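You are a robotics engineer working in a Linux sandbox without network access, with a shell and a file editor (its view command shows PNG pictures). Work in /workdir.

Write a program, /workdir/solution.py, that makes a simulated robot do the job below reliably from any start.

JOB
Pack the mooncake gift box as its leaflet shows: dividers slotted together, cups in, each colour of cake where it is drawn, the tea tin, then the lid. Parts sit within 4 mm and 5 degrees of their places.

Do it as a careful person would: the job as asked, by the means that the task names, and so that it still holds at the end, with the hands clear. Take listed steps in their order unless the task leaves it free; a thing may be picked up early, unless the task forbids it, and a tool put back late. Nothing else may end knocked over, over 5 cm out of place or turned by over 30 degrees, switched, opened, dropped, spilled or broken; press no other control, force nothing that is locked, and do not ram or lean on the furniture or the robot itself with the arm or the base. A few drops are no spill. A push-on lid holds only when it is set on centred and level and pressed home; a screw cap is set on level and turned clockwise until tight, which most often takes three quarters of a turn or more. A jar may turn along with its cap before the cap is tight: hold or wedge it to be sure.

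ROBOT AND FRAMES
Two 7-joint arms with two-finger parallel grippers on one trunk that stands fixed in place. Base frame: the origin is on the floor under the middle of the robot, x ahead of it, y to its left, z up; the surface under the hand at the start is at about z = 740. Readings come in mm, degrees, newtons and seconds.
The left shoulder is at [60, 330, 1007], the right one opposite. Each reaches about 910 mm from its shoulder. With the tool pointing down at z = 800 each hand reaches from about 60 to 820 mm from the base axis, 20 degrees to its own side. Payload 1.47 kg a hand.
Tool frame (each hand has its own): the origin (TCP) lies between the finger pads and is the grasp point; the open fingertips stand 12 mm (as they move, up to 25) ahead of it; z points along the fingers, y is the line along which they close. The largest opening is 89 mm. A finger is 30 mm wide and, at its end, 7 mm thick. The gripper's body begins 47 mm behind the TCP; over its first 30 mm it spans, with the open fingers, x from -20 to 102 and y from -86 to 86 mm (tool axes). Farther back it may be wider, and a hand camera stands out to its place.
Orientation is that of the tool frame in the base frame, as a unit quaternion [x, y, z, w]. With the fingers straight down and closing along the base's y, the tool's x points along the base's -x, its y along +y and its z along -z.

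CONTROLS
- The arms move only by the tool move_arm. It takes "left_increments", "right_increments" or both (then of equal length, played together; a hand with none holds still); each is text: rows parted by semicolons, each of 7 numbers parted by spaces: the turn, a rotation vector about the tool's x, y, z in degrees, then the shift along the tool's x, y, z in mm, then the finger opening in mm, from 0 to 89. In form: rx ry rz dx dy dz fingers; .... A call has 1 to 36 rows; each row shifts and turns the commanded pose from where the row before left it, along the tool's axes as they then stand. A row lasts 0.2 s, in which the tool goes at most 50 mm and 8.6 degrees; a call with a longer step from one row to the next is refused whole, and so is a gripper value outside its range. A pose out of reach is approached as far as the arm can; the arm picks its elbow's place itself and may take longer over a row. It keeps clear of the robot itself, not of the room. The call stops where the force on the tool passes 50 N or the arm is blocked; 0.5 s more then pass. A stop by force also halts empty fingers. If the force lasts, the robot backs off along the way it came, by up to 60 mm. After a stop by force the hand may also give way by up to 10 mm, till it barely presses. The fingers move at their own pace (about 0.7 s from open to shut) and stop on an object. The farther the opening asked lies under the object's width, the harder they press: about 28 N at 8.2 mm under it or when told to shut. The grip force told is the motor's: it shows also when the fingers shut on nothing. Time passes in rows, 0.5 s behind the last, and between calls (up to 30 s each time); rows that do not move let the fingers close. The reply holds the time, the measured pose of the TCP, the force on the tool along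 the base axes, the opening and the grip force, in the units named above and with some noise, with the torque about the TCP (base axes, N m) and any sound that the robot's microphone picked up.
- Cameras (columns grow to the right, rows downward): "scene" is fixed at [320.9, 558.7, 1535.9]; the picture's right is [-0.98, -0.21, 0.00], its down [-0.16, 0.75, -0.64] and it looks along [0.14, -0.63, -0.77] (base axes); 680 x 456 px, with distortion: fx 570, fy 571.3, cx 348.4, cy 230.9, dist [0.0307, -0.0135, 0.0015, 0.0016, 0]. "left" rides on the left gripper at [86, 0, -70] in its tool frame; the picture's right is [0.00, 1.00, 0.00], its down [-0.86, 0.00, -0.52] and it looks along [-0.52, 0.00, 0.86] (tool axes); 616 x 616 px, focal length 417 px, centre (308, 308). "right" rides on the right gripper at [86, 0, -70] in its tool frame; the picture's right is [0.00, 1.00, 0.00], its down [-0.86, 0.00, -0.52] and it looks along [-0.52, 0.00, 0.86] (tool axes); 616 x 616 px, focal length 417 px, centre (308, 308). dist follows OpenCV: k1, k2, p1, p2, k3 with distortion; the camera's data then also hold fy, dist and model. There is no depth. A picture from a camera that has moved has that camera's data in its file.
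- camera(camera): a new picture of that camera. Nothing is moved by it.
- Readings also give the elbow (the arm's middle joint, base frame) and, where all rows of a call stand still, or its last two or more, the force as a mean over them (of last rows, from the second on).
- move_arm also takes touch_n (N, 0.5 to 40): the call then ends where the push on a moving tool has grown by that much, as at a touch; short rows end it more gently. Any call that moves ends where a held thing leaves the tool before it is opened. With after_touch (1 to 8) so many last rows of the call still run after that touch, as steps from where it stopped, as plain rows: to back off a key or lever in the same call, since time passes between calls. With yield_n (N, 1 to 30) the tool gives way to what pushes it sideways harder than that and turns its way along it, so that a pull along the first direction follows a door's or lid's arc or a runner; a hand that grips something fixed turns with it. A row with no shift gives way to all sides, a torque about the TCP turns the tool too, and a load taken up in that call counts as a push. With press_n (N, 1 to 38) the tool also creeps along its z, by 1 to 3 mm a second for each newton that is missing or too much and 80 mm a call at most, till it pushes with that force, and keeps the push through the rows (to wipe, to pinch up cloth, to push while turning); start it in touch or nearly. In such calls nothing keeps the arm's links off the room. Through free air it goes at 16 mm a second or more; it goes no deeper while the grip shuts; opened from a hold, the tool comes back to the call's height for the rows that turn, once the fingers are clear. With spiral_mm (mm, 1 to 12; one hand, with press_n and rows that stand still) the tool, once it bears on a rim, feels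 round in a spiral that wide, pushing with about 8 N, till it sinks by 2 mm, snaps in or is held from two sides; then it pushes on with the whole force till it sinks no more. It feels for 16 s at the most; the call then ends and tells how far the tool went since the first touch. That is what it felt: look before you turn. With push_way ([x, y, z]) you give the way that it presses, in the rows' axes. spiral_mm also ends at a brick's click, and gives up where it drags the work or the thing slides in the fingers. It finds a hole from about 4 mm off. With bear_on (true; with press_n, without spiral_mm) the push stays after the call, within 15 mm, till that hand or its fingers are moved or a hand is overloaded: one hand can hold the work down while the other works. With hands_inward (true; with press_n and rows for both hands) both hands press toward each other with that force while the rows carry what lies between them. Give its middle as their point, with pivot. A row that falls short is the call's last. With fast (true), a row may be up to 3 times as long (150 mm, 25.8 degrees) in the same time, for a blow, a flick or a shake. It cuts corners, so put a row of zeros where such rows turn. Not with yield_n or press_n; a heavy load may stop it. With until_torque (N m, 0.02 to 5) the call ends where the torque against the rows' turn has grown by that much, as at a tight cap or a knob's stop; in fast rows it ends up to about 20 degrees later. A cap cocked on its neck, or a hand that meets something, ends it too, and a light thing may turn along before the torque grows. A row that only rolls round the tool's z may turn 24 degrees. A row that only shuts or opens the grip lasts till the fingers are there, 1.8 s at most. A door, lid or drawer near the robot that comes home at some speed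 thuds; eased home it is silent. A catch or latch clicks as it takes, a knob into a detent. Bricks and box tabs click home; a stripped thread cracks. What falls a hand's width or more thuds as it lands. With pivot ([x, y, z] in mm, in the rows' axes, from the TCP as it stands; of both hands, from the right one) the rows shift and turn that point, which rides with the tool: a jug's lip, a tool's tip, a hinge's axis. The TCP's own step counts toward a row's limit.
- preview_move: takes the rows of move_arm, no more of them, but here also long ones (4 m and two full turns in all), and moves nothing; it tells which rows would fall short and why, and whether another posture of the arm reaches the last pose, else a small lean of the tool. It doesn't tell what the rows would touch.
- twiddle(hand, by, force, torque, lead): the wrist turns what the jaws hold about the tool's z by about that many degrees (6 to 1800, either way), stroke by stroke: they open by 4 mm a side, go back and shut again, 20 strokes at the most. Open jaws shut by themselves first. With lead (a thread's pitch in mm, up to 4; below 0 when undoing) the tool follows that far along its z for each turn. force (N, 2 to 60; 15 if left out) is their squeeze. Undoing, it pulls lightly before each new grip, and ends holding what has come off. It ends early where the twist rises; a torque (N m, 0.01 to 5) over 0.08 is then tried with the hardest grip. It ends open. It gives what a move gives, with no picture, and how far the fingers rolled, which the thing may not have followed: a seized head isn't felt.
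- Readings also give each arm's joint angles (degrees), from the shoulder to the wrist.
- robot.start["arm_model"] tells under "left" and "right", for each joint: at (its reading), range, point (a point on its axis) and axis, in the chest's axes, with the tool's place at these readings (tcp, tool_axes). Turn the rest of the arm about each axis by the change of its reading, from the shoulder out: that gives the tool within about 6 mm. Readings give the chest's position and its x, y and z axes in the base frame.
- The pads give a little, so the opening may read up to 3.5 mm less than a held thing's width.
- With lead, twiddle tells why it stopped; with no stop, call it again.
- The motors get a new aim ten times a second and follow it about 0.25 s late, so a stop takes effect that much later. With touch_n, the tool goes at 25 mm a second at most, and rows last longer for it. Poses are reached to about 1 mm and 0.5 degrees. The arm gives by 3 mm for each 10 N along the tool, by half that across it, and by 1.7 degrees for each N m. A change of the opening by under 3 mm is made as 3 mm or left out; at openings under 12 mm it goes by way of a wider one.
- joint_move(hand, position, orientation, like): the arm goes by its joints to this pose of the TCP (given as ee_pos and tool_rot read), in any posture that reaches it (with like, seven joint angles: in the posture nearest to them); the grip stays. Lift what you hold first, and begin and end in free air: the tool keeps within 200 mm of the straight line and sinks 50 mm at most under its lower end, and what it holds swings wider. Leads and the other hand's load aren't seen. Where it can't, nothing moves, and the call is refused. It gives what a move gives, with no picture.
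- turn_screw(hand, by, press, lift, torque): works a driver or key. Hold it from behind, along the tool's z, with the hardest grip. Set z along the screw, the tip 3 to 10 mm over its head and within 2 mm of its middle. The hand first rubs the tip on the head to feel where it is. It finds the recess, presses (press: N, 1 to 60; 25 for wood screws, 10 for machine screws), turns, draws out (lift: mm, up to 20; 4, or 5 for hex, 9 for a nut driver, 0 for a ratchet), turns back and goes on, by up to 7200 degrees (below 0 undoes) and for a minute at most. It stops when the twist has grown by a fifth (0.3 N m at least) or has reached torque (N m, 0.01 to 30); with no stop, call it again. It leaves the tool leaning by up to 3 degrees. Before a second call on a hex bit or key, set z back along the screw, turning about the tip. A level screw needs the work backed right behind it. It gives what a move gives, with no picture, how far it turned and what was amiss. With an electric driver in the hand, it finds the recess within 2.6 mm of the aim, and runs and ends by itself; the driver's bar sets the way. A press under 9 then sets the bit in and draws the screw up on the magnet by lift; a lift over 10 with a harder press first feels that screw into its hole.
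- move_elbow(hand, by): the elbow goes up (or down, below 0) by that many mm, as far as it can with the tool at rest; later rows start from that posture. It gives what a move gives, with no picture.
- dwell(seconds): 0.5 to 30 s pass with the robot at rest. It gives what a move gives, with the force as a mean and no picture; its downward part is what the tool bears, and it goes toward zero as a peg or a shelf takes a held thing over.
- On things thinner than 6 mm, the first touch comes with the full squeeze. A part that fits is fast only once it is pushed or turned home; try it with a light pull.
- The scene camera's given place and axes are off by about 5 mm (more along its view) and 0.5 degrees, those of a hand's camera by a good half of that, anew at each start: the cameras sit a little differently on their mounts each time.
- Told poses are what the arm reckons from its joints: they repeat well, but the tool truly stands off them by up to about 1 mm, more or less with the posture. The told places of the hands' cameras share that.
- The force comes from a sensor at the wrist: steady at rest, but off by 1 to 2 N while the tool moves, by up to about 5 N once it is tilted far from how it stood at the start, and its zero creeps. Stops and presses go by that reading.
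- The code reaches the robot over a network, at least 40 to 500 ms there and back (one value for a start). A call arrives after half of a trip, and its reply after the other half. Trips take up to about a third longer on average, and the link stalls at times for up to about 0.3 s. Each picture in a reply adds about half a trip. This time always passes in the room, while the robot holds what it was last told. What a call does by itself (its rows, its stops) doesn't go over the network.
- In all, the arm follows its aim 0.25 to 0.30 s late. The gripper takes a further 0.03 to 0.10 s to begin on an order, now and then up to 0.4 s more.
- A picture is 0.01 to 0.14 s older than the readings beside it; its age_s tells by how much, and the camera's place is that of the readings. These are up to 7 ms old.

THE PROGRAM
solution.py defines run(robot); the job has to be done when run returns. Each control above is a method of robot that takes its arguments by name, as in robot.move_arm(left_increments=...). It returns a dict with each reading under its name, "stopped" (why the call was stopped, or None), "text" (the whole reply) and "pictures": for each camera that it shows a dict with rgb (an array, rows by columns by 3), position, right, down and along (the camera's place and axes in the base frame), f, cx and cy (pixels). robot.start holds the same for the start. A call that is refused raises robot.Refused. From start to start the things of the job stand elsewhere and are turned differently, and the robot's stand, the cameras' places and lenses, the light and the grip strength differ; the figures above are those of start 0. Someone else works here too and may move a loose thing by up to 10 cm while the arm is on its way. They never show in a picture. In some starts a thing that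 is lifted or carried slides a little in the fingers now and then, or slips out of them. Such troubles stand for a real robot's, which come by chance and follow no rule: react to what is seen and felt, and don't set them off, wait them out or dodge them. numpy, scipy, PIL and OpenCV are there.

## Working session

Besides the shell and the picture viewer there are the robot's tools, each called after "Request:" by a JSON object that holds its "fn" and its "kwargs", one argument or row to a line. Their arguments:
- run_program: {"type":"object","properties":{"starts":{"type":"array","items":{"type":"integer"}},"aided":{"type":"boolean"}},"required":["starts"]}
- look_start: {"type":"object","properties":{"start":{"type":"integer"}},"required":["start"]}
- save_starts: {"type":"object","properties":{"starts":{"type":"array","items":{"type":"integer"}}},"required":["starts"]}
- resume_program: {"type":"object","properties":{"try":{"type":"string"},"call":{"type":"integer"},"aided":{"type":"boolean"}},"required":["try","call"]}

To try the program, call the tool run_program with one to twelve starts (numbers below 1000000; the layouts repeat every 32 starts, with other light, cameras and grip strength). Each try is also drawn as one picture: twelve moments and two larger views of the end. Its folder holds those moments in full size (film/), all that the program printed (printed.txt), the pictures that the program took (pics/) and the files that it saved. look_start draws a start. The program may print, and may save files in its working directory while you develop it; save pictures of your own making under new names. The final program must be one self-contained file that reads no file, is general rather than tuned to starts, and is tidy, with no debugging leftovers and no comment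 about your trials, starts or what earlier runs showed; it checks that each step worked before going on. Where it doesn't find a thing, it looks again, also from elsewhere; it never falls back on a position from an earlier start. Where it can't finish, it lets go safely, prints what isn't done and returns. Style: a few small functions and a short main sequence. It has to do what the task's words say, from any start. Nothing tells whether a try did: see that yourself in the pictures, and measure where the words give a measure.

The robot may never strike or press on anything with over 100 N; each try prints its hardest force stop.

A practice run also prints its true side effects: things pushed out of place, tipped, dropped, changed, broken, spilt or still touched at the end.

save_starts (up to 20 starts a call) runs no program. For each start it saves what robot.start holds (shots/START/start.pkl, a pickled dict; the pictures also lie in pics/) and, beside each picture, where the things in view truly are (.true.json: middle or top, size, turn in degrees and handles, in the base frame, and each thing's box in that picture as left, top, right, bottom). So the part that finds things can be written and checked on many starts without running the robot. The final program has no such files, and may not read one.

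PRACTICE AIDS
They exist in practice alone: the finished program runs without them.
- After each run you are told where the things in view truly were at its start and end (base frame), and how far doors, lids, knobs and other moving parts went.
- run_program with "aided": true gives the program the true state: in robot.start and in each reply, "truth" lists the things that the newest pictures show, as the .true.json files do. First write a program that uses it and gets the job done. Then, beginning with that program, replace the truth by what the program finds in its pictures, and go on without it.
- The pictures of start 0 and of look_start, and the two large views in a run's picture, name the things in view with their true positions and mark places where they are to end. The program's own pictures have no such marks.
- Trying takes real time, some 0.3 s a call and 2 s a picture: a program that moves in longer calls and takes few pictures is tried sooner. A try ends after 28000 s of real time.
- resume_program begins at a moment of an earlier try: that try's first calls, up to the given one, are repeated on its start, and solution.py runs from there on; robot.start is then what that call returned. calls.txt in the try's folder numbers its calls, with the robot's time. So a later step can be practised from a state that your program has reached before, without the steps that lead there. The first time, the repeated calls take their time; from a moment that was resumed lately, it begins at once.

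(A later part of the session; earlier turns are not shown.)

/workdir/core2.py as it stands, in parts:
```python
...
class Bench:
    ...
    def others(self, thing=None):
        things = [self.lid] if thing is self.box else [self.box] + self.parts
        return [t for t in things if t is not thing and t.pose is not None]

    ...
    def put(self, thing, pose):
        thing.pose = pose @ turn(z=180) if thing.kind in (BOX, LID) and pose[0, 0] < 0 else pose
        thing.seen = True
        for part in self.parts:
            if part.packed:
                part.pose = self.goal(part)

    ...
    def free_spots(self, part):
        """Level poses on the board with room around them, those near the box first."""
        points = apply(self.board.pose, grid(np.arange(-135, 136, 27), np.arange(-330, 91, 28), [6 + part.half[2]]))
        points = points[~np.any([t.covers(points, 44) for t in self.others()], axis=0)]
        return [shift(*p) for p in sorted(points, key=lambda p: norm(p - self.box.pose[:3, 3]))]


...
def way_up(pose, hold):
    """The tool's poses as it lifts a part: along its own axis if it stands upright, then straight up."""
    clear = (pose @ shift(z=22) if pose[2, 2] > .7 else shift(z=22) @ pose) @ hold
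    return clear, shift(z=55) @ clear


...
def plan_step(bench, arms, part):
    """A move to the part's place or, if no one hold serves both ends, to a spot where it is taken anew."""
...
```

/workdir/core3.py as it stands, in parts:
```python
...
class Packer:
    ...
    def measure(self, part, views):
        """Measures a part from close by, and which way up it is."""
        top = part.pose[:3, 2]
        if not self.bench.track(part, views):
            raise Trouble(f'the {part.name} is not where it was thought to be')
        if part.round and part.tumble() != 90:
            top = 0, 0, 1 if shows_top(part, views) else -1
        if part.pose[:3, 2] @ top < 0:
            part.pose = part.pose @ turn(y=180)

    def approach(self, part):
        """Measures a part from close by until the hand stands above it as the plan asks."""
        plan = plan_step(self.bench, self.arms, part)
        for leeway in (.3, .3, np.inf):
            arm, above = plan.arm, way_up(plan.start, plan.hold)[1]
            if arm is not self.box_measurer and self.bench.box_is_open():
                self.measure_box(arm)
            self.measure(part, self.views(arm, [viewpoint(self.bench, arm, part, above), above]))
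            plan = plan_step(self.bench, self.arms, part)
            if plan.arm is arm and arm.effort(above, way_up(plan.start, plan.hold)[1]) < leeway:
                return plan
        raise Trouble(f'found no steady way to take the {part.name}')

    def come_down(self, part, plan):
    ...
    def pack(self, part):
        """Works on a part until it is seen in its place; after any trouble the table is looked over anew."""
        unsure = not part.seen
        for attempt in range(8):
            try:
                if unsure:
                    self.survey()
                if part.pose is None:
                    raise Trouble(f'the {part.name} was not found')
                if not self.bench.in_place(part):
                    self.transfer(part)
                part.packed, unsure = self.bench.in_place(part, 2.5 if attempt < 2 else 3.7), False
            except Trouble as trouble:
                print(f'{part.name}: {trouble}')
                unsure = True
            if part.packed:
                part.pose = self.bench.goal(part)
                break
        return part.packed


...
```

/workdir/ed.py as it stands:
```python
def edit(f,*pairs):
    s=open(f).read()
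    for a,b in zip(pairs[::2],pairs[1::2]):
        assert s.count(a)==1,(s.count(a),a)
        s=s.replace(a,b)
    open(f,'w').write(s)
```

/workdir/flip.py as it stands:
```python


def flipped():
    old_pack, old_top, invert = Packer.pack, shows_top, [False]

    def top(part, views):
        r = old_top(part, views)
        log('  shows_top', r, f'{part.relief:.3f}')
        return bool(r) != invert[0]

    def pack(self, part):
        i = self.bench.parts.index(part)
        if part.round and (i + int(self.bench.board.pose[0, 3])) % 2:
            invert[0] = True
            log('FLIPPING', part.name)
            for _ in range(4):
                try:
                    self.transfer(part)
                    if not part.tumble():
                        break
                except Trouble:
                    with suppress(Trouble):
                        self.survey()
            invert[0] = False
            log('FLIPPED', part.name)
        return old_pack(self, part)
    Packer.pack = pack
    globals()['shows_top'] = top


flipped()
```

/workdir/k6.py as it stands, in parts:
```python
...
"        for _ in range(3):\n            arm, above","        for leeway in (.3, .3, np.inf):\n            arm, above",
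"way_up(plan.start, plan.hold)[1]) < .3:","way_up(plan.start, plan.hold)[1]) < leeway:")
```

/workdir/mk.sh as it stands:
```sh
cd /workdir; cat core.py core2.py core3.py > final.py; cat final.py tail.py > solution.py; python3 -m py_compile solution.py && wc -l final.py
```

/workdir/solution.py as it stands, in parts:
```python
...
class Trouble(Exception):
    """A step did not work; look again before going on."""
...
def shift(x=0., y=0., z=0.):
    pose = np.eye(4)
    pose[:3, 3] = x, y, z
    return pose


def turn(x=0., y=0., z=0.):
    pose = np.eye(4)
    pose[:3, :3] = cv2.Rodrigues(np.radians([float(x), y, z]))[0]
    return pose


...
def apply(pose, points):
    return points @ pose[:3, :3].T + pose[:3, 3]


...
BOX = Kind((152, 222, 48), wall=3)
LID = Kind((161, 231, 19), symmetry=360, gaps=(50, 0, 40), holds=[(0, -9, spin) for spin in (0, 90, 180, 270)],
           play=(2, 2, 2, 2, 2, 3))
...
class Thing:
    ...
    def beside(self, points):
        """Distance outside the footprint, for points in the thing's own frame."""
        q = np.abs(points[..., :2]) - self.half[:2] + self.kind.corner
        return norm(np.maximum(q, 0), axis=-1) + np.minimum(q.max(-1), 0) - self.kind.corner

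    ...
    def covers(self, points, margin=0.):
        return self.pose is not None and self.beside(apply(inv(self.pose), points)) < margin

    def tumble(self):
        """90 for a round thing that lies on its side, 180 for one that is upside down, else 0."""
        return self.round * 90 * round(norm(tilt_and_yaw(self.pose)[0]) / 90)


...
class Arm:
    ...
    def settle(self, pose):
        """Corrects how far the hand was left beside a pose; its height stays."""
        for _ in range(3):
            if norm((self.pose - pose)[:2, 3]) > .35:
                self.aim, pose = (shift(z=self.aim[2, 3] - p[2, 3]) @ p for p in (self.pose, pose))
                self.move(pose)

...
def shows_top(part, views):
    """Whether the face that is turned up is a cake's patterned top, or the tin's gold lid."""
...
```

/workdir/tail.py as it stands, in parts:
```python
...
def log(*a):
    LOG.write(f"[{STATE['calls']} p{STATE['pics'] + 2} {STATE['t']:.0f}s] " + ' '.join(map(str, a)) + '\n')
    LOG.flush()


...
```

```bash
cd /workdir && cat > fl.sh <<'E'
awk '/FLIPPING/{on=1;n=$5" "$6} on&&(/FLIP|PLAN|TROUBLE|stop:|said:|PACKED|GAVE/||index($0,"track "n)||index($0,"search "n)){print} /PACKED|GAVE/{on=0}' runs/$1/log.txt | sed -E 's/^\[[0-9]+ (p[0-9]+) [0-9]+s\] +/\1 /; s/ +/ /g; s/track \w+ \w+ //; s/togoal.*//' | cut -c1-150 | head -${2:-200}
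E
sh fl.sh 034_start2; echo; sh fl.sh 034_start7 75
```

```text
p93 FLIPPING pink cake
p95 True 0.76/0.75/0.71 [ 574.1 -250. 767.5] tilt 0 ERR [ 0.1 -0. 0.5] truetilt 0
p97 True 0.78/0.87/0.77 [ 574.5 -250.1 767.5] tilt 0 ERR [ 0.5 -0.1 0.5] truetilt 0
p97 PLAN pink cake right lean 135 [-12.2 282.2 452.9] [ 27.9 242.1 622.5] to [675.4 -97.6 777.1]
p98 stop: stopped in row 21 (right hand): the force on the tool changed by as much as was asked; the commanded pose now lies on the row's line, as far
p103 True 0.81/0.80/0.78 [678.5 -82.8 775.1] tilt 85 ERR [-0.5 -0.8 1.1] truetilt 91
p105 True 0.84/0.85/0.79 [678.8 -82.6 773.5] tilt 91 ERR [-0.2 -0.6 -0.5] truetilt 91
p105 PLAN pink cake right lean 68 [ 13. 75.1 555.7] [ 21.5 51.7 555.4] to [ 540.9 -265.8 775.8]
p111 True 0.83/0.80/0.80 [ 543.5 -257.7 767.5] tilt 0 ERR [-0.5 1.3 0.5] truetilt 180
p111 FLIPPED pink cake
p113 True 0.68/0.71/0.64 [ 544.5 -259.7 767.5] tilt 0 ERR [ 0.5 -0.7 0.5] truetilt 180
p118 True 0.61/0.58/0.60 [ 544.4 -259.7 767.5] tilt 0 ERR [ 0.4 -0.7 0.5] truetilt 180
p118 PLAN pink cake left lean 150 [-59.4 59.9 613.4] [-24. 114. 600.4] to [675.4 -97.6 777.1]
p124 True 0.84/0.87/0.77 [679.4 -88.4 774.5] tilt 90 ERR [ 0.4 -0.4 0.5] truetilt 91
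p129 True 0.89/0.88/0.85 [679.3 -87.7 774.6] tilt 91 ERR [0.3 0.3 0.6] truetilt 91
p129 PLAN pink cake right lean 68 [ 12.4 74.9 553.4] [ 21.5 51.7 555.4] to [ 540.9 -265.8 775.8]
p135 True 0.79/0.81/0.78 [ 540. -259. 767.5] tilt 0 ERR [-0. 1. 0.5] truetilt 0
p137 True 0.77/0.78/0.74 [ 540.6 -259.6 767.5] tilt 0 ERR [0.6 0.4 0.5] truetilt 0
p137 PLAN pink cake right lean 0 [ 8.3 261.7 411. ] [ 24.1 201. 489.4] to [574.7 -99.8 775.5]
p143 True 0.77/0.75/0.72 [ 574.9 -100. 775. ] tilt 0 ERR [-0.1 0. 0. ] truetilt 0 
p143 PACKED pink cake
p151 FLIPPING white cake
p153 True 0.70/0.74/0.68 [ 762.4 -354.5 767.5] tilt 0 ERR [0.4 0.5 0.5] truetilt 0
p155 True 0.74/0.80/0.72 [ 762.5 -355. 767.5] tilt 0 ERR [ 0.5 -0. 0.5] truetilt 0
p155 PLAN white cake right lean 135 [-17.8 265.3 587.1] [ 27.9 242.1 622.5] to [675.4 -97.6 777.1]
p156 stop: stopped in row 21 (right hand): the force on the tool changed by as much as was asked; the commanded pose now lies on the row's line, as fa
p161 True 0.66/0.60/0.52 [674.6 -83.5 775.7] tilt 99 ERR [-0.4 -1.5 1.7] truetilt 91
p163 True 0.76/0.79/0.71 [675. -81.7 773.6] tilt 88 ERR [ 0. 0.3 -0.4] truetilt 91
p163 PLAN white cake right lean 68 [ 14.2 76.7 560.3] [ 21.5 51.7 555.4] to [ 540.9 -265.8 775.8]
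p169 True 0.81/0.78/0.80 [ 540.1 -258.9 767.5] tilt 0 ERR [0.1 1.1 0.5] truetilt 180
p169 FLIPPED white cake
p171 True 0.71/0.67/0.69 [ 541.4 -260.4 770.5] tilt 5 ERR [ 1.4 -0.4 3.5] truetilt 180
p176 True 0.53/0.53/0.52 [ 541.5 -260.8 767.5] tilt 0 ERR [ 1.5 -0.8 0.5] truetilt 180
p176 PLAN white cake left lean 150 [-59.9 62.2 616.5] [-24. 114. 600.4] to [675.4 -97.6 777.1]
p182 True 0.86/0.86/0.79 [673.2 -86.7 775.9] tilt 90 ERR [ 0.2 -0.7 1.9] truetilt 91
p187 True 0.87/0.87/0.86 [673.3 -85.6 774.7] tilt 92 ERR [0.3 0.4 0.7] truetilt 91
p187 PLAN white cake right lean 68 [ 12.4 81.4 559.3] [ 21.5 51.7 555.4] to [ 540.9 -265.8 775.8]
p193 True 0.78/0.80/0.77 [ 540.9 -254.4 767.5] tilt 0 ERR [-0.1 0.6 0.5] truetilt 0
p195 True 0.75/0.76/0.71 [ 541.5 -255.2 767.5] tilt 0 ERR [ 0.5 -0.2 0.5] truetilt 0
p195 PLAN white cake right lean 0 [ 8.8 260.9 412.5] [ 19.6 205.4 393.5] to [ 500.2 -172.7 775.5]
p201 True 0.80/0.77/0.78 [ 500.5 -173.1 775. ] tilt 0 ERR [-0.5 -0.1 0. ] truetilt 0 
p201 PACKED white cake
p219 FLIPPING tea tin
p221 True 0.88/0.90/0.85 [ 478.1 -344.9 772.5] tilt 0 ERR [0.1 0.1 0.5] truetilt 0
p226 True 0.89/0.91/0.86 [ 477.5 -345.3 772.5] tilt 0 ERR [-0.5 -0.3 0.5] truetilt 0
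p226 PLAN tea tin left lean 150 [-64.9 222.7 619.7] [-23.2 293.2 595.8] to [ 675.4 -100.4 783.3]
p232 True 0.53/0.53/0.49 [678.9 -92.6 777.1] tilt 92 ERR [-0.1 -0.6 -0.9] truetilt 88
p237 True 0.78/0.77/0.70 [678.4 -91.1 779. ] tilt 93 ERR [-0.6 0.9 1. ] truetilt 88
p237 PLAN tea tin right lean 75 [ 14.1 79.1 566.7] [ 28.8 61.2 479.4] to [ 540.9 -267.1 784.4]
p243 True 0.69/0.70/0.61 [ 539.3 -248.1 772.5] tilt 0 ERR [ 0.3 -0.1 0.5] truetilt 180
p243 FLIPPED tea tin
p245 True 0.72/0.80/0.71 [ 539. -247.4 772.5] tilt 0 ERR [0. 0.6 0.5] truetilt 180
p250 True 0.71/0.74/0.63 [ 538.2 -247.6 772.5] tilt 0 ERR [-0.8 0.4 0.5] truetilt 180
p250 PLAN tea tin left lean 165 [-46.7 316.5 623.5] [-18.9 128. 606.8] to [ 675.4 -100.4 783.3]
p251 stop: stopped in row 20 (left hand): the force on the tool changed by as much as was asked; the commanded pose now lies on the row's line, as far
p256 False 0.26/0.29/0.26 [673.2 -81.2 772.5] tilt 0 ERR [ 1.2 2.8 -5.5] truetilt 88
p256 TROUBLE the tea tin is not where it was thought to be
p266 False 0.32/0.00/0.28 [674.6 -94.1 772.5] tilt 0 ERR [ 2.6 -10.1 -5.5] truetilt 88
p266 search tea tin [670.6 -86.4 781.4] 92
p268 True 0.68/0.70/0.52 [671. -84.5 780.2] tilt 94 ERR [-1. -0.5 2.2] truetilt 88
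p268 PLAN tea tin left lean 75 [-28.2 298.6 617.4] [-39.5 129.5 562.5] to [ 540.9 -267.1 784.4]
p274 True 0.90/0.87/0.89 [ 544.5 -244.6 772.5] tilt 0 ERR [-0.5 -0.6 0.5] truetilt 180
p276 True 0.72/0.73/0.59 [ 543.8 -243.7 772.5] tilt 0 ERR [-1.2 0.3 0.5] truetilt 180
p276 PLAN tea tin left lean 165 [-46.3 317.8 623.1] [-18.9 128. 606.8] to [ 675.4 -100.4 783.3]
p282 False 0.36/0.29/0.21 [663.8 -91.3 779.3] tilt 112 ERR [-0.2 -3.3 1.3] truetilt 88
p282 TROUBLE the tea tin is not where it was thought to be
p292 True 0.71/0.58/0.70 [663.4 -89.3 780. ] tilt 98 ERR [-0.6 -1.3 2. ] truetilt 88
p297 True 0.62/0.56/0.55 [663.9 -87.5 778.6] tilt 88 ERR [-0.1 0.5 0.6] truetilt 88
p297 PLAN tea tin right lean 75 [ 16.6 77.5 553.4] [ 28.8 61.2 479.4] to [ 540.9 -267.1 784.4]
p303 True 0.80/0.68/0.72 [ 540.7 -255.8 772.5] tilt 0 ERR [-0.3 0.2 0.5] truetilt 0
p305 True 0.84/0.83/0.81 [ 541.2 -255.8 772.5] tilt 0 ERR [0.2 0.2 0.5] truetilt 0
p305 PLAN tea tin right lean 0 [ 8.7 261.3 413.6] [ 27.6 175. 424.2] to [500.1 -99.7 780. ]
p311 True 0.70/0.65/0.60 [ 501.2 -100.1 776.5] tilt 0 ERR [ 0.2 -0.1 0.5] truetilt 0 
p311 PACKED tea tin

p85 FLIPPING yellow cake
p87 True 0.87/0.88/0.85 [ 776.8 -242.5 763.9] tilt 32 ERR [-0.2 -0.5 -0.1] truetilt 30
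p89 True 0.89/0.90/0.84 [ 777.3 -242.2 764.6] tilt 30 ERR [ 0.3 -0.2 0.6] truetilt 30
p91 True 0.88/0.89/0.83 [ 777.2 -242.2 764.1] tilt 31 ERR [ 0.2 -0.2 0.1] truetilt 30
p91 PLAN yellow cake right lean 142 [ 2.1 21.6 625.3] [ 41.2 93.8 595. ] to [651.6 25. 777.1]
p97 False 0.29/0.27/0.27 [639. 36.2 767.5] tilt 0 ERR [-1. -0.8 -7.5] truetilt 91
p97 TROUBLE the yellow cake is not where it was thought to be
p107 True 0.98/0.00/0.94 [639.6 36.5 775.4] tilt 91 ERR [-0.4 -0.5 0.4] truetilt 91
p109 True 0.87/0.86/0.85 [640.2 37. 775.1] tilt 91 ERR [ 0.2 -0. 0.1] truetilt 91
p109 PLAN yellow cake left lean 83 [-17.3 336.7 573.5] [-15.7 119.6 585.1] to [660.8 -86.4 775.8]
p115 True 0.83/0.82/0.82 [657.4 -84.2 767.5] tilt 0 ERR [-0.6 -0.2 0.5] truetilt 0
p117 True 0.83/0.86/0.78 [657.2 -84.2 767.5] tilt 0 ERR [-0.8 -0.2 0.5] truetilt 0
p117 PLAN yellow cake left lean 173 [-36.3 36.4 624.6] [ -7.6 97.6 528.5] to [651.3 24.9 777.1]
p123 True 0.86/0.91/0.82 [654.5 35.6 773.1] tilt 91 ERR [-0.5 -0.4 -0.9] truetilt 91
p128 True 0.87/0.85/0.80 [655.1 35.8 774.1] tilt 91 ERR [ 0.1 -0.2 0.1] truetilt 91
p133 True 0.89/0.86/0.81 [654.7 35.5 774.1] tilt 91 ERR [-0.3 -0.5 0.1] truetilt 91
p138 True 0.86/0.83/0.80 [655.3 35.1 774.7] tilt 91 ERR [ 0.3 -0.9 0.7] truetilt 91
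p138 TROUBLE found no steady way to take the yellow cake
p148 True 0.95/0.95/0.93 [654.7 35.2 774.5] tilt 92 ERR [-0.3 -0.8 0.5] truetilt 91
p148 FLIPPED yellow cake
p150 True 0.86/0.83/0.83 [654.9 36.1 774.8] tilt 90 ERR [-0.1 0.1 0.8] truetilt 91
p150 PLAN yellow cake left lean 68 [-17.8 285. 554.6] [-32.8 122.8 493.2] to [ 530.8 -153.5 775.8]
p156 True 0.78/0.72/0.75 [ 530.4 -150.5 767.5] tilt 0 ERR [-0.6 0.5 0.5] truetilt 0
p158 True 0.83/0.89/0.82 [ 530.4 -150.8 767.5] tilt 0 ERR [-0.6 0.2 0.5] truetilt 0
p158 PLAN yellow cake left lean 0 [-45.6 136.1 597.5] [-38. 87.9 568.1] to [566.3 -65.9 775.5]
p164 True 0.79/0.77/0.75 [565.9 -66.4 775. ] tilt 0 ERR [-1.1 -0.4 0. ] truetilt 0 
p164 PACKED yellow cake
p172 FLIPPING green cake
p177 True 0.84/0.87/0.83 [ 613.7 -318.9 767.5] tilt 0 ERR [-0.3 0.1 0.5] truetilt 0
p182 True 0.81/0.85/0.78 [ 613.4 -318.4 767.5] tilt 0 ERR [-0.6 0.6 0.5] truetilt 0
p182 PLAN green cake left lean 142 [-51.3 189. 631.5] [-17.1 287.1 543.4] to [651.3 24.9 777.1]
p188 True 0.76/0.73/0.75 [652.8 42.8 775. ] tilt 87 ERR [-0.2 -0.2 1. ] truetilt 91
p193 True 0.84/0.83/0.80 [653.2 42.6 772.9] tilt 91 ERR [ 0.2 -0.4 -1.1] truetilt 91
p193 PLAN green cake right lean 83 [ 29.5 57.2 603.6] [ 40.4 125.7 230.9] to [ 477.1 -158. 775.8]
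p196 TROUBLE the right arm fell short
p206 True 0.81/0.83/0.74 [ 470.9 -154.8 767.5] tilt 0 ERR [-1.1 1.2 0.5] truetilt 180
p208 True 0.72/0.80/0.72 [ 471.2 -155.3 767.5] tilt 0 ERR [-0.8 0.7 0.5] truetilt 180
p208 PLAN green cake left lean 0 [-49.7 139.8 561. ] [-26.9 76.8 479.3] to [553.7 79.6 775.5]
p214 True 0.86/0.82/0.82 [552.2 79.3 779.4] tilt 7 ERR [-0.8 -0.7 4.4] truetilt 180 
p214 FLIPPED green cake
p216 True 0.85/0.93/0.83 [551.8 79.5 779.8] tilt 9 ERR [-1.2 -0.5 4.8] truetilt 180 
p216 PLAN green cake left lean 173 [-26.8 76.2 498.5] [ -7.1 97.1 527.4] to [651.3 24.9 777.1]
p217 stop: stopped in row 21 (left hand): the force on the tool changed by as much as was asked; the commanded pose now lies on the row's line, as far
p222 False 0.35/0.40/0.27 [654.7 38.5 767.5] tilt 0 ERR [-0.3 -0.5 -6.5] truetilt 91
p222 TROUBLE the green cake is not where it was thought to be
p232 True 0.94/0.00/0.89 [654.8 40.9 774.6] tilt 91 ERR [-0.2 1.9 0.6] truetilt 91
p234 True 0.83/0.79/0.74 [655.2 39.4 772.5] tilt 89 ERR [ 0.2 0.4 -1.5] truetilt 91
p234 PLAN green cake left lean 68 [-17.9 289. 548.3] [-32.8 122.8 493.2] to [ 530.8 -153.5 775.8]
p240 True 0.79/0.76/0.77 [ 532. -142.9 767.5] tilt 0 ERR [-1. 1.1 0.5] truetilt 180
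p242 True 0.72/0.81/0.69 [ 532. -142.6 767.5] tilt 0 ERR [-1. 1.4 0.5] truetilt 180
p242 PLAN green cake left lean 173 [-46.9 137.9 617.4] [ -7.1 97.1 527.4] to [651.3 24.9 777.1]
p248 True 0.85/0.85/0.78 [650.5 38.1 773.5] tilt 90 ERR [-0.5 0.1 -0.5] truetilt 91
p253 True 0.89/0.88/0.86 [651. 37.4 774.4] tilt 92 ERR [-0. -0.6 0.4] truetilt 91
p253 PLAN green cake right lean 68 [ 23.6 66.5 570.2] [ 37.1 52.9 521.5] to [ 530.8 -153.5 775.8]
p259 True 0.77/0.69/0.75 [ 529.9 -151. 767.5] tilt 0 ERR [-0.1 -0. 0.5] truetilt 0
p261 True 0.81/0.85/0.79 [ 530.2 -151.4 767.5] tilt 0 ERR [ 0.2 -0.4 0.5] truetilt 0
p261 PLAN green cake right lean 0 [ 20.8 249.7 428.3] [ 39.6 190.3 567.4] to [554.4 79.3 775.5]
p267 True 0.83/0.79/0.79 [553.8 77.9 775. ] tilt 0 ERR [-0.2 -1.1 0. ] truetilt 0 
p267 PACKED green cake
p275 FLIPPING purple cake
p277 True 0.83/0.84/0.77 [ 480.7 -369.6 767.5] tilt 0 ERR [-0.3 0.4 0.5] truetilt 0
p282 True 0.85/0.89/0.84 [ 479.9 -369.3 767.5] tilt 0 ERR [-1.1 0.7 0.5] truetilt 0
p284 True 0.83/0.79/0.79 [ 480.3 -369.5 767.7] tilt 5 ERR [-0.7 0.5 0.7] truetilt 0
p284 PLAN purple cake left lean 142 [-65.2 33.4 624.1] [-17.1 107.1 543.4] to [651.3 24.9 777.1]
p285 stop: stopped in row 21 (left hand): the force on the tool changed by as much as was asked; the commanded pose now lies on the row's line, as far
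p290 True 0.92/0.92/0.86 [654.1 38.2 775.2] tilt 91 ERR [-0.9 -0.8 1.2] truetilt 91
p292 True 0.88/0.86/0.80 [653.9 38.3 774.3] tilt 91 ERR [-1.1 -0.7 0.3] truetilt 91
p292 PLAN purple cake left lean 83 [-28.3 111.7 595.9] [-71. 237.1 481.5] to [ 477.1 -158. 775.8]
p298 True 0.70/0.69/0.68 [ 473.7 -155.4 767.5] tilt 0 ERR [-0.3 -0.4 0.5] truetilt 180
p298 FLIPPED purple cake
p300 True 0.70/0.79/0.67 [ 473.6 -154.6 767.5] tilt 0 ERR [-0.4 0.4 0.5] truetilt 180
p300 PLAN purple cake left lean 165 [-53.3 143.5 618.8] [ -8.6 117.7 552.3] to [651.3 24.9 777.1]
p306 True 0.84/0.85/0.74 [643. 37.2 776.4] tilt 91 ERR [-0. -0.8 1.4] truetilt 91
p308 True 0.87/0.88/0.82 [642.4 37. 775.8] tilt 90 ERR [-0.6 -1. 0.8] truetilt 91
p308 TROUBLE no hand can get at the purple cake
```

```bash
cd /workdir && cat > k9.py <<'E'
from ed import edit
edit('core2.py',
"""        thing.pose = pose @ turn(z=180) if thing.kind in (BOX, LID) and pose[0, 0] < 0 else pose
        thing.seen = True
""","""        \"\"\"Notes a measured pose; of those with the same outline, it takes the one that is known to be right.\"\"\"
        if thing.kind in (BOX, LID) and pose[0, 0] < 0:
            pose = pose @ turn(z=180)
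        if thing.pose is not None and pose[:3, 2] @ thing.pose[:3, 2] < -.5:
            pose = pose @ turn(y=180)
        thing.pose, thing.seen = pose, True
""",
'''        """Level poses on the board with room around them, those near the box first."""''','''        """Level poses on the board with room around them, the roomy ones near the box first."""''',
"""        points = points[~np.any([t.covers(points, 44) for t in self.others()], axis=0)]
        return [shift(*p) for p in sorted(points, key=lambda p: norm(p - self.box.pose[:3, 3]))]
""","""        room = np.min([t.beside(apply(inv(t.pose), points)) for t in self.others()], axis=0)
        order = np.argsort(norm(points - self.box.pose[:3, 3], axis=1) - 8 * np.minimum(room, 70))
        return [shift(*points[i]) for i in order if room[i] > 44]
""")
edit('core3.py',
'''        top = part.pose[:3, 2]
''','',
'''        if part.round and part.tumble() != 90:
            top = 0, 0, 1 if shows_top(part, views) else -1
        if part.pose[:3, 2] @ top < 0:
''','''        if part.round and part.tumble() == (180 if shows_top(part, views) else 0):
''',
"        for leeway in (.3, .3, np.inf):\n","        for _ in range(3):\n",
"""way_up(plan.start, plan.hold)[1]) < leeway:
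                return plan
        raise Trouble(f'found no steady way to take the {part.name}')
""","""way_up(plan.start, plan.hold)[1]) < .3:
                return plan
        return plan_step(self.bench, [arm], part)
""",
"for attempt in range(8):","for attempt in range(10):")
E
python3 k9.py; sh mk.sh && cat flip.py >> solution.py && python3 -m py_compile solution.py
```

```text
859 final.py
```

Request:
{"fn": "run_program", "kwargs": {
  "starts": [7,1,12,21],
  "aided": true
}}

```text
start 7: the program ran to its end; ended at 2605 s after 1389 calls; force stops 0; side effects: none; picture: runs/035_start7/film.png
truly, at the start (base frame, mm): long divider middle [506.0, 254.0, 770.0], turned -85.0 degrees; short divider middle [417.0, 246.0, 770.0], turned -85.0 degrees; short divider middle [461.0, 250.0, 770.0], turned -85.0 degrees; cake cup middle [667.0, 61.0, 761.0], turned -85.0 degrees; mooncake middle [614.0, -319.0, 767.0], turned 180.0 degrees; cake cup middle [675.0, -29.0, 761.0], turned -85.0 degrees; mooncake middle [411.0, -178.0, 764.0], turned 8.0 degrees; cake cup middle [682.0, -118.0, 761.0], turned -85.0 degrees; mooncake middle [777.0, -242.0, 764.0], turned -15.0 degrees; cake cup middle [666.0, -200.0, 761.0], turned 125.0 degrees; mooncake middle [481.0, -370.0, 767.0], turned 157.0 degrees; cake cup middle [745.0, -332.0, 761.0], turned -132.0 degrees; mooncake middle [563.0, -213.0, 767.0], turned -41.0 degrees; tea tin middle [481.0, -245.0, 772.0], turned -85.0 degrees; mooncake box lid middle [632.0, 249.0, 774.0], turned -85.0 degrees; mooncake box middle [522.0, 4.0, 776.0], turned -85.0 degrees
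truly, at the end (base frame, mm): long divider middle [515.0, 1.0, 774.0], turned -83.0 degrees; short divider middle [520.0, -35.0, 774.0], turned -173.0 degrees; short divider middle [511.0, 38.0, 774.0], turned -173.0 degrees; cake cup middle [551.0, 6.0, 765.0], turned -84.0 degrees; mooncake middle [614.0, -319.0, 767.0], turned 180.0 degrees; cake cup middle [561.0, -67.0, 765.0], turned -83.0 degrees; mooncake middle [697.0, -10.0, 767.0], turned 92.0 degrees; cake cup middle [487.0, -76.0, 765.0], turned -173.0 degrees; mooncake middle [563.0, -67.0, 775.0], turned -53.0 degrees; cake cup middle [544.0, 77.0, 765.0], turned -174.0 degrees; mooncake middle [480.0, -370.0, 767.0], turned 157.0 degrees; cake cup middle [470.0, 69.0, 765.0], turned -83.0 degrees; mooncake middle [563.0, -213.0, 767.0], turned -41.0 degrees; tea tin middle [481.0, -245.0, 772.0], turned -85.0 degrees; mooncake box lid middle [632.0, 249.0, 774.0], turned -85.0 degrees; staff t-shirt middle [700.0, 553.0, 784.0], its own corners (two of the hem, then the upper outer ends) [[606.0, 536.0, 744.0], [709.0, 573.0, 742.0], [630.0, 417.0, 752.0], [626.0, 607.0, 741.0]], the middle of its top edge [813.0, 529.0, 745.0], 12% lying open
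pink cake: the pink cake does not go down
pink cake: the pink cake does not go down
pink cake: the pink cake does not go down
pink cake: the pink cake does not go down
pink cake: the pink cake does not go down
pink cake: the pink cake does not go down
pink cake: the pink cake does not go down
pink cake: the pink cake does not go down
pink cake: the pink cake does not go down
Not done: pink cake, green cake, white cake, purple cake, tea tin, lid

start 1: the program ran to its end; ended at 2122 s after 1010 calls; force stops 0; side effects: none; picture: runs/035_start1/film.png
truly, at the start (base frame, mm): long divider middle [550.0, 258.0, 770.0], turned -90.0 degrees; short divider middle [460.0, 259.0, 770.0], turned -90.0 degrees; short divider middle [505.0, 258.0, 770.0], turned -90.0 degrees; cake cup middle [693.0, 52.0, 761.0], turned -90.0 degrees; mooncake middle [570.0, -349.0, 767.0], turned 83.0 degrees; cake cup middle [725.0, -93.0, 761.0], turned 170.0 degrees; mooncake middle [571.0, -193.0, 767.0], turned 162.0 degrees; cake cup middle [763.0, -374.0, 758.0], turned 80.0 degrees; mooncake middle [765.0, -282.0, 767.0], turned 82.0 degrees; cake cup middle [652.0, -215.0, 761.0], turned 127.0 degrees; mooncake middle [467.0, -316.0, 767.0], turned -34.0 degrees; cake cup middle [656.0, -330.0, 761.0], turned -99.0 degrees; mooncake middle [431.0, -33.0, 767.0], turned -178.0 degrees; tea tin middle [481.0, -236.0, 772.0], turned -90.0 degrees; mooncake box lid middle [675.0, 242.0, 774.0], turned -90.0 degrees; mooncake box middle [543.0, 8.0, 776.0], turned -90.0 degrees
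truly, at the end (base frame, mm): mooncake box lid middle [544.0, 11.0, 806.0], turned -90.0 degrees

start 12: the program ran to its end; ended at 2027 s after 1031 calls; force stops 0; side effects: none; picture: runs/035_start12/film.png
truly, at the start (base frame, mm): long divider middle [535.0, 194.0, 770.0], turned -87.0 degrees; short divider middle [445.0, 190.0, 770.0], turned -87.0 degrees; short divider middle [490.0, 192.0, 770.0], turned -87.0 degrees; cake cup middle [681.0, 18.0, 761.0], turned 57.0 degrees; mooncake middle [616.0, -407.0, 767.0], turned 129.0 degrees; cake cup middle [694.0, -93.0, 761.0], turned -87.0 degrees; mooncake middle [508.0, -217.0, 767.0], turned 11.0 degrees; cake cup middle [699.0, -183.0, 761.0], turned -87.0 degrees; mooncake middle [579.0, -299.0, 767.0], turned -47.0 degrees; cake cup middle [671.0, -266.0, 761.0], turned -2.0 degrees; mooncake middle [454.0, -418.0, 767.0], turned 65.0 degrees; cake cup middle [778.0, -361.0, 761.0], turned 55.0 degrees; mooncake middle [575.0, -219.0, 767.0], turned -7.0 degrees; tea tin middle [494.0, -303.0, 772.0], turned -87.0 degrees; mooncake box lid middle [661.0, 185.0, 774.0], turned -87.0 degrees; mooncake box middle [542.0, -56.0, 776.0], turned -87.0 degrees
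truly, at the end (base frame, mm): mooncake box lid middle [543.0, -54.0, 806.0], turned -88.0 degrees
white cake: the white cake is not where it was thought to be
tea tin: the tea tin is not where it was thought to be

start 21: the program ran to its end; ended at 697 s after 381 calls; force stops 0; side effects: none; picture: runs/035_start21/film.png
truly, at the start (base frame, mm): long divider middle [471.0, 165.0, 770.0], turned -94.0 degrees; short divider middle [381.0, 172.0, 770.0], turned -94.0 degrees; short divider middle [426.0, 169.0, 770.0], turned -94.0 degrees; cake cup middle [625.0, -47.0, 761.0], turned 152.0 degrees; mooncake middle [469.0, -418.0, 767.0], turned 33.0 degrees; cake cup middle [614.0, -139.0, 761.0], turned 141.0 degrees; mooncake middle [332.0, -236.0, 767.0], turned 175.0 degrees; cake cup middle [624.0, -228.0, 761.0], turned 177.0 degrees; mooncake middle [341.0, -414.0, 767.0], turned 65.0 degrees; cake cup middle [563.0, -381.0, 761.0], turned 161.0 degrees; mooncake middle [471.0, -241.0, 767.0], turned 104.0 degrees; cake cup middle [647.0, -435.0, 761.0], turned 55.0 degrees; mooncake middle [316.0, -142.0, 763.0], turned -165.0 degrees; tea tin middle [407.0, -332.0, 772.0], turned -122.0 degrees; mooncake box lid middle [595.0, 141.0, 774.0], turned -94.0 degrees; mooncake box middle [448.0, -84.0, 776.0], turned -94.0 degrees
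truly, at the end (base frame, mm): long divider middle [488.0, 157.0, 760.0], turned -94.0 degrees; short divider middle [381.0, 172.0, 770.0], turned -94.0 degrees; short divider middle [426.0, 169.0, 770.0], turned -94.0 degrees; cake cup middle [625.0, -47.0, 761.0], turned 152.0 degrees; mooncake middle [469.0, -418.0, 767.0], turned 33.0 degrees; cake cup middle [614.0, -139.0, 761.0], turned 141.0 degrees; mooncake middle [332.0, -236.0, 767.0], turned 175.0 degrees; cake cup middle [624.0, -228.0, 761.0], turned 177.0 degrees; mooncake middle [341.0, -414.0, 767.0], turned 65.0 degrees; cake cup middle [563.0, -381.0, 761.0], turned 161.0 degrees; mooncake middle [471.0, -241.0, 767.0], turned 104.0 degrees; cake cup middle [647.0, -435.0, 761.0], turned 55.0 degrees; mooncake middle [316.0, -142.0, 763.0], turned -165.0 degrees; tea tin middle [407.0, -332.0, 772.0], turned -122.0 degrees; mooncake box lid middle [595.0, 141.0, 774.0], turned -94.0 degrees; staff t-shirt middle [708.0, 431.0, 784.0], its own corners (two of the hem, then the upper outer ends) [[613.0, 429.0, 744.0], [720.0, 449.0, 742.0], [618.0, 308.0, 752.0], [643.0, 496.0, 741.0]], the middle of its top edge [816.0, 391.0, 745.0], 12% lying open
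long divider: the long divider does not go down
long divider: the fingers missed the long divider
long divider: the long divider is not where it was thought to be
long divider: the fingers missed the long divider
long divider: the hand met something on its way to the long divider
long divider: no hand can get at the long divider
long divider: no hand can get at the long divider
long divider: the hand met something on its way to the long divider
long divider: the hand met something on its way to the long divider
long divider: no hand can get at the long divider
Not done: long divider, short divider, short divider, cup for the yellow cake, cup for the pink cake, cup for the green cake, cup for the white cake, cup for the purple cake, yellow cake, pink cake, green cake, white cake, purple cake, tea tin, lid
```

```bash
cd /workdir && cat > lo.sh <<'E'
sed -E 's/^\[([0-9]+) (p[0-9]+) [0-9]+s\] +/\1 \2 /; s/ +/ /g; s/the force on the tool changed by as much as was asked; the commanded pose now lies on the row.s line, as far as the tool got/TOUCH/; s/; the commanded pose[^[]*/ /; s/the force on the tool changed by as much as was asked/TOUCH/; s/(grip .*\]) \[[^]]*\]$/\1/' runs/$1/log.txt | cut -c1-230
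E
sh lo.sh 035_start21 | grep -v "search\|calib\|track cup\|track .* cake\|track tea\|track lid" | head -50; echo; sh lo.sh 035_start7 | awk '/PACKED cup for the purple/{on=1} on' | grep "PLAN\|TROUBLE\|rebox\|stop\|held\|PACKED\|said" | head -60
```

```text
41 p20 track long divider True 0.96/0.96/0.91 [470.9 165.2 770. ] tilt 0 ERR [-0.1 0.2 0. ] truetilt 0 dyaw -0.0
41 p20 PLAN long divider left lean 0 [-24.3 110.3 375.1] [-48.3 134.3 506.6] to [447.6 -84. 774. ]
45 p20 grip 0 (1.6s): 2.9 17.8 [469.5 145.7 796.6] [-0.1, 0.2, -0.4]
48 p21 held long divider 0.94 moved [-0.2 0.1 0. ] [-0. 0. -0.] [447.6 -84.4 852. ] tilt 0 ERR [-0.4 1.6 5. ] truetilt 3 dyaw -0.5 | guess [447.7 -84.1 852. ] tilt 0 ERR [-0.3 1.9 5. ] truetilt 3 dyaw -0.5
48 p21 hoverbox 0.93/0.88 [447.4 -83.8 776. ] tilt 0 ERR [-0.6 0.2 0. ] truetilt 0 dyaw -0.1
53 p21 stop: stopped in row 8 (left hand): TOUCH [446.2, -103.3, 843.0] [-0.3, 0.9, -0.8]
57 p21 stop: stopped in row 8 (left hand): TOUCH [446.8, -103.2, 842.6] [-0.3, 0.3, -0.3]
61 p21 stop: stopped in row 8 (left hand): TOUCH [446.4, -105.0, 842.2] [-0.5, 0.5, -0.2]
64 p21 stop: stopped in row 9 (left hand): TOUCH [444.6, -103.8, 841.2] [-0.1, 0.4, -0.5]
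67 p21 stop: stopped in row 9 (left hand): TOUCH [447.5, -103.9, 840.9] [0.0, 0.4, -0.4]
73 p21 stop: stopped in row 10 (left hand): TOUCH [446.5, -101.2, 839.4] [-0.2, 0.4, -0.5]
79 p21 stop: stopped in row 9 (left hand): TOUCH [445.9, -106.4, 839.4] [-0.1, 0.5, -0.8]
82 p21 stop: stopped in row 10 (left hand): TOUCH [444.7, -102.5, 838.7] [0.1, 0.1, -1.0]
86 p21 stop: stopped in row 10 (left hand): TOUCH [448.9, -105.4, 838.2] [-0.2, 0.1, -0.7]
92 p21 stop: stopped in row 11 (left hand): TOUCH [448.3, -102.5, 836.9] [-0.2, 0.6, -0.5]
98 p21 stop: stopped in row 10 (left hand): TOUCH [443.6, -105.5, 837.0] [-0.6, 0.5, -0.3]
99 p21 TROUBLE the long divider does not go down
101 p21 stop: stopped in row 21 (left hand): TOUCH [469.2, 145.4, 829.8] [-0.2, 1.2, 0.3]
102 p21 grip 15 (1.4s): 14.8 0.1 [469.3 145.6 830. ] [-0.2, 0.5, -0.8]
114 p25 track box True 0.83/0.88/0.80 [447.8 -78.8 776. ] tilt 0 ERR [0.8 0.2 0. ] truetilt 0 dyaw 0.3
120 p28 rebox 0.91/0.86 [ 0.1 -0.5] [447.9 -79.3 776. ] tilt 0 ERR [ 0.9 -0.3 0. ] truetilt 0 dyaw 0.3
127 p31 rebox 0.92/0.87 [-0.6 -0.5] [447.3 -79.9 776. ] tilt 0 ERR [ 0.3 -0.9 0. ] truetilt 0 dyaw 0.4
127 p31 track long divider False 0.40/0.30/0.28 [477. 157.9 770. ] tilt 0 ERR [-11. 0.9 10. ] truetilt 111 dyaw -0.1
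127 p31 track short divider True 0.83/0.74/0.80 [426.6 167.7 770. ] tilt 0 ERR [ 0.6 -1.3 0. ] truetilt 0 dyaw -0.1
127 p31 track short divider True 0.87/0.73/0.81 [381.6 171.2 770. ] tilt 0 ERR [ 0.6 -0.8 0. ] truetilt 0 dyaw -0.2
131 p33 track long divider True 0.41/0.41/0.38 [474.5 161.1 767.8] tilt 5 ERR [-13.5 4.1 7.8] truetilt 111 dyaw -0.1
131 p33 PLAN long divider left lean 0 [-24. 109.9 405. ] [-48.1 134.4 503.5] to [447.3 -79.9 774. ]
137 p33 grip 0 (1.4s): 0.0 15.8 [475.9 140. 794.2] [-0.1, 0.0, -0.2]
138 p33 grip 0 (1.2s): 0.0 16.1 [475.9 140. 794.2] [-0.1, 0.0, -0.2]
138 p33 TROUBLE the fingers missed the long divider
139 p33 grip 15 (1.4s): 14.8 0.1 [475.9 140. 794.2] [-0.2, 0.1, -0.1]
151 p37 track box True 0.72/0.75/0.71 [447.2 -78.8 776. ] tilt 0
157 p40 rebox 0.91/0.85 [ 0.7 -0.5] [447.9 -79.3 776. ] tilt 0 ERR [ 0.9 -0.3 0. ] truetilt 0 dyaw 0.3
164 p43 rebox 0.93/0.88 [-0.6 -0.5] [447.3 -79.8 776. ] tilt 0 ERR [ 0.3 -0.8 0. ] truetilt 0 dyaw 0.4
164 p43 track long divider True 0.45/0.07/0.39 [476.9 156.8 764.4] tilt 9 ERR [-11.1 -0.2 4.4] truetilt 111 dyaw -0.1
164 p43 track short divider True 0.86/0.00/0.79 [426.8 167. 770. ] tilt 0 ERR [ 0.8 -2. 0. ] truetilt 0 dyaw -0.2
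164 p43 track short divider True 0.45/0.00/0.71 [381.6 173. 770. ] tilt 0 ERR [0.6 1. 0. ] truetilt 0 dyaw -1.3
168 p45 track long divider False 0.39/0.43/0.21 [476.1 157.9 770. ] tilt 0 ERR [-11.9 0.9 10. ] truetilt 111 dyaw 0.0
168 p45 TROUBLE the long divider is not where it was thought to be
179 p49 track box True 0.80/0.80/0.78 [447.6 -79.1 776. ] tilt 0
185 p52 rebox 0.91/0.86 [ 0.2 -0.2] [447.8 -79.3 776. ] tilt 0 ERR [ 0.8 -0.3 0. ] truetilt 0 dyaw 0.3
192 p55 rebox 0.92/0.87 [-0.5 -0.6] [447.3 -79.9 776. ] tilt 0 ERR [ 0.3 -0.9 0. ] truetilt 0 dyaw 0.4
192 p55 track long divider True 0.42/0.33/0.32 [476.8 156.4 767.2] tilt 7 ERR [-11.2 -0.6 7.2] truetilt 111 dyaw -0.2
192 p55 track short divider True 0.82/0.67/0.79 [426.4 167.3 770. ] tilt 0 ERR [ 0.4 -1.7 0. ] truetilt 0 dyaw -0.1
192 p55 track short divider True 0.76/0.61/0.71 [381.8 170.7 770. ] tilt 0 ERR [ 0.8 -1.3 0. ] truetilt 0 dyaw -0.1
196 p57 track long divider True 0.49/0.52/0.41 [473.6 157.7 766.8] tilt 9 ERR [-14.4 0.7 6.8] truetilt 111 dyaw 0.1
196 p57 PLAN long divider left lean 0 [-22.8 108.9 418.3] [-48.1 134.4 503.5] to [447.3 -79.9 774. ]
199 p57 grip 0 (1.4s): 0.0 17.3 [476.7 137.9 794.7] [-0.3, 0.7, -0.5]
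200 p57 grip 0 (1.2s): 0.0 16.9 [476.7 137.9 794.7] [-0.2, 0.8, -0.6]
200 p57 TROUBLE the fingers missed the long divider

283 p91 PACKED cup for the purple cake
291 p95 PLAN yellow cake right lean 45 [ 7.7 173.5 591.3] [ 40.4 139.6 503. ] to [677.6 33.1 768. ]
300 p96 held yellow cake 0.73 moved [-0.6 0.1 -2.6] [-0. -0. -0.] [678. 33.3 842.5] tilt 0 ERR [-0. 0.3 -3.5] truetilt 4 | guess [677.5 33.4 845.1] tilt 0 ERR [-0.5 0.4 -0.9] truetilt 4
320 p101 rebox 0.95/0.90 [-0.1 -0.1] [521.4 3.4 776. ] tilt 0 ERR [ 0.4 -0.6 0. ] truetilt 0 dyaw -0.1
327 p104 rebox 0.95/0.89 [-0.5 0.2] [520.9 3.6 776. ] tilt 0 ERR [-0.1 -0.4 0. ] truetilt 0 dyaw 0.1
331 p106 PLAN yellow cake left lean 0 [-25.7 295.7 610.2] [-38.1 268.2 566.6] to [564.5 -65.8 775.5]
337 p107 held yellow cake 0.79 moved [ 0.5 0.2 -0.3] [ 0.1 -1. 0. ] [564.2 -66.5 852.1] tilt 1 ERR [-0.8 -0.5 -0.9] truetilt 0 | guess [564.3 -66.1 852.4] tilt 0 ERR [-0.7 -0.1 -0.6] truetilt 0
352 p112 rebox 0.96/0.91 [-0.1 0.1] [520.8 3.7 776. ] tilt 0 ERR [-0.2 -0.3 0. ] truetilt 0 dyaw 0.1
352 p112 PACKED yellow cake
356 p114 PLAN pink cake left lean 173 [-67. 181.7 519.4] [ -8.8 119.7 571.5] to [679.9 4.8 777.1]
364 p115 held pink cake 0.83 moved [-0.6 0.3 1.7] [-0.1 -0.7 0. ] [680.2 3.5 853. ] tilt 116 ERR [ 0.2 -0.5 0. ] truetilt 64 | guess [680.6 4.8 854.1] tilt 115 ERR [0.6 0.8 1.1] truetilt 64
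381 p120 rebox 0.96/0.91 [-0. -0.1] [520.7 3.6 776. ] tilt 0 ERR [-0.3 -0.4 0. ] truetilt 0 dyaw 0.1
388 p123 rebox 0.94/0.92 [ 0.6 -0.2] [521.3 3.4 776. ] tilt 0 ERR [ 0.3 -0.6 0. ] truetilt 0 dyaw -0.1
392 p125 PLAN pink cake right lean 83 [ 27.4 53.1 611.1] [ 27.3 77.9 569.8] to [ 727.8 -243.9 775.8]
400 p126 held pink cake 0.57 moved [-1.6 0.2 -1.4] [ 0. 0.8 -0. ] [ 728.7 -253. 848.8] tilt 24 ERR [ 0.7 -1. -0.2] truetilt 156 | guess [ 728.2 -252.2 850.7] tilt 25 ERR [ 0.2 -0.2 1.7] truetilt 156
419 p131 rebox 0.94/0.90 [0.1 0. ] [521.4 3.4 776. ] tilt 0 ERR [ 0.4 -0.6 0. ] truetilt 0 dyaw -0.1
423 p133 PLAN pink cake right lean 173 [ 10.5 258.8 604.1] [ 47.1 108.7 618.4] to [680.2 4.9 777.1]
432 p134 held pink cake 0.83 moved [-1.1 0. 0.7] [-0. -1. -0.] [680.4 4.7 852.4] tilt 116 ERR [ 0.4 -1.3 -1.6] truetilt 115 | guess [680.6 5.2 853.5] tilt 115 ERR [ 0.6 -0.8 -0.5] truetilt 115
434 p134 stop: stopped in row 18 (right hand): TOUCH [669.0, 17.8, 801.5] [0.5, -0.8, -0.1]
438 p134 stop: stopped in row 18 (right hand): TOUCH [670.3, 17.3, 801.4] [-0.1, -0.6, -1.0]
441 p134 stop: stopped in row 17 (right hand): TOUCH [669.2, 16.4, 801.2] [1.0, 0.0, -0.1]
447 p134 stop: stopped in row 18 (right hand): TOUCH [669.1, 16.4, 802.8] [0.0, -0.5, -1.0]
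451 p134 stop: stopped in row 18 (right hand): TOUCH [669.7, 18.7, 801.0] [0.5, -0.6, -0.6]
457 p134 stop: stopped in row 19 (right hand): TOUCH [670.3, 17.5, 800.8] [0.7, -0.3, -0.6]
463 p134 stop: stopped in row 16 (right hand): TOUCH [668.1, 16.4, 802.3] [0.2, -0.5, -0.6]
469 p134 stop: stopped in row 19 (right hand): TOUCH [668.9, 15.4, 801.6] [0.7, -0.4, -0.4]
475 p134 stop: stopped in row 17 (right hand): TOUCH [669.6, 18.5, 800.9] [0.6, -0.6, 0.1]
480 p134 stop: stopped in row 19 (right hand): TOUCH [671.5, 18.2, 799.7] [0.3, -0.7, 0.0]
484 p134 stop: stopped in row 17 (right hand): TOUCH [667.2, 16.2, 802.7] [0.5, -0.4, -0.2]
485 p134 TROUBLE the pink cake does not go down
506 p141 rebox 0.93/0.91 [ 0.2 -0.1] [521. 3.2 776. ] tilt 0 ERR [-0. -0.8 0. ] truetilt 0 dyaw 0.1
513 p144 rebox 0.95/0.90 [-0.7 0.2] [520.3 3.5 776. ] tilt 0 ERR [-0.7 -0.5 0. ] truetilt 0 dyaw 0.3
520 p147 rebox 0.93/0.91 [ 0.6 -0.2] [520.9 3.3 776. ] tilt 0 ERR [-0.1 -0.7 0. ] truetilt 0 dyaw 0.0
524 p149 PLAN pink cake right lean 173 [ 4.6 99.1 606.5] [ 47.1 108.7 618.4] to [680.2 4.9 777.1]
533 p150 held pink cake 0.84 moved [-2. 0. 2.4] [0. 0.4 0. ] [681. 3.6 850.1] tilt 114 ERR [-0. -0.4 -1.9] truetilt 114 | guess [680.6 5.2 852.8] tilt 115 ERR [-0.4 1.2 0.8] truetilt 114
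538 p150 stop: stopped in row 17 (right hand): TOUCH [670.3, 17.8, 801.1] [0.1, -0.2, -0.8]
542 p150 stop: stopped in row 19 (right hand): TOUCH [670.4, 17.1, 800.3] [-0.1, -0.2, -1.0]
548 p150 stop: stopped in row 17 (right hand): TOUCH [668.1, 16.8, 801.9] [0.1, -0.4, -0.3]
551 p150 stop: stopped in row 18 (right hand): TOUCH [668.0, 16.4, 801.7] [0.2, -0.2, -0.3]
557 p150 stop: stopped in row 18 (right hand): TOUCH [670.6, 18.0, 799.8] [0.4, -0.5, -0.4]
560 p150 stop: stopped in row 19 (right hand): TOUCH [671.1, 16.8, 800.2] [0.0, -0.6, -0.7]
566 p150 stop: stopped in row 17 (right hand): TOUCH [668.8, 17.6, 800.9] [-0.1, -0.3, -0.6]
570 p150 stop: stopped in row 19 (right hand): TOUCH [668.6, 15.9, 801.8] [0.1, 0.0, -0.8]
573 p150 stop: stopped in row 16 (right hand): TOUCH [669.3, 18.1, 801.1] [-0.1, -0.4, -0.5]
579 p150 stop: stopped in row 19 (right hand): TOUCH [670.4, 19.1, 800.2] [0.7, 0.4, -0.5]
583 p150 stop: stopped in row 18 (right hand): TOUCH [667.4, 16.3, 801.6] [0.3, -0.5, -0.5]
584 p150 TROUBLE the pink cake does not go down
605 p157 rebox 0.95/0.92 [-0.1 0.5] [519.9 2.7 776. ] tilt 0 ERR [-0.1 -0.3 0. ] truetilt 0 dyaw 0.3
612 p160 rebox 0.96/0.92 [-0.5 0.3] [519.4 3. 776. ] tilt 0 ERR [-0.6 0. 0. ] truetilt 0 dyaw 0.5
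619 p163 rebox 0.93/0.91 [ 0.7 -0.2] [520.1 2.8 776. ] tilt 0 ERR [ 0.1 -0.2 0. ] truetilt 0 dyaw 0.3
623 p165 PLAN pink cake right lean 173 [ 5.2 92.7 598. ] [ 47.1 108.7 618.4] to [680.2 4.9 777.1]
629 p166 held pink cake 0.85 moved [-1.9 0.1 1.2] [-0.1 -0.9 -0. ] [680.7 4.1 852.3] tilt 116 ERR [-0.3 -0.9 -1.7] truetilt 115 | guess [681.1 4.9 854.3] tilt 115 ERR [ 0.1 -0.1 0.3] truetilt 115
631 p166 stop: stopped in row 18 (right hand): TOUCH [669.0, 17.7, 800.5] [0.3, 0.0, -0.6]
635 p166 stop: stopped in row 18 (right hand): TOUCH [669.8, 16.7, 800.3] [0.2, 0.0, -0.3]
641 p166 stop: stopped in row 17 (right hand): TOUCH [668.3, 17.6, 801.8] [0.4, 0.1, -0.3]
647 p166 stop: stopped in row 19 (right hand): TOUCH [668.5, 16.1, 801.0] [0.3, 0.0, -0.2]
651 p166 stop: stopped in row 18 (right hand): TOUCH [669.5, 19.8, 800.3] [0.3, 0.1, 0.1]
654 p166 stop: stopped in row 19 (right hand): TOUCH [670.6, 16.7, 800.2] [0.4, -0.1, -0.2]
660 p166 stop: stopped in row 17 (right hand): TOUCH [668.1, 16.9, 801.3] [0.4, 0.1, 0.4]
666 p166 stop: stopped in row 19 (right hand): TOUCH [669.7, 16.4, 800.7] [0.4, 0.1, -0.1]
```

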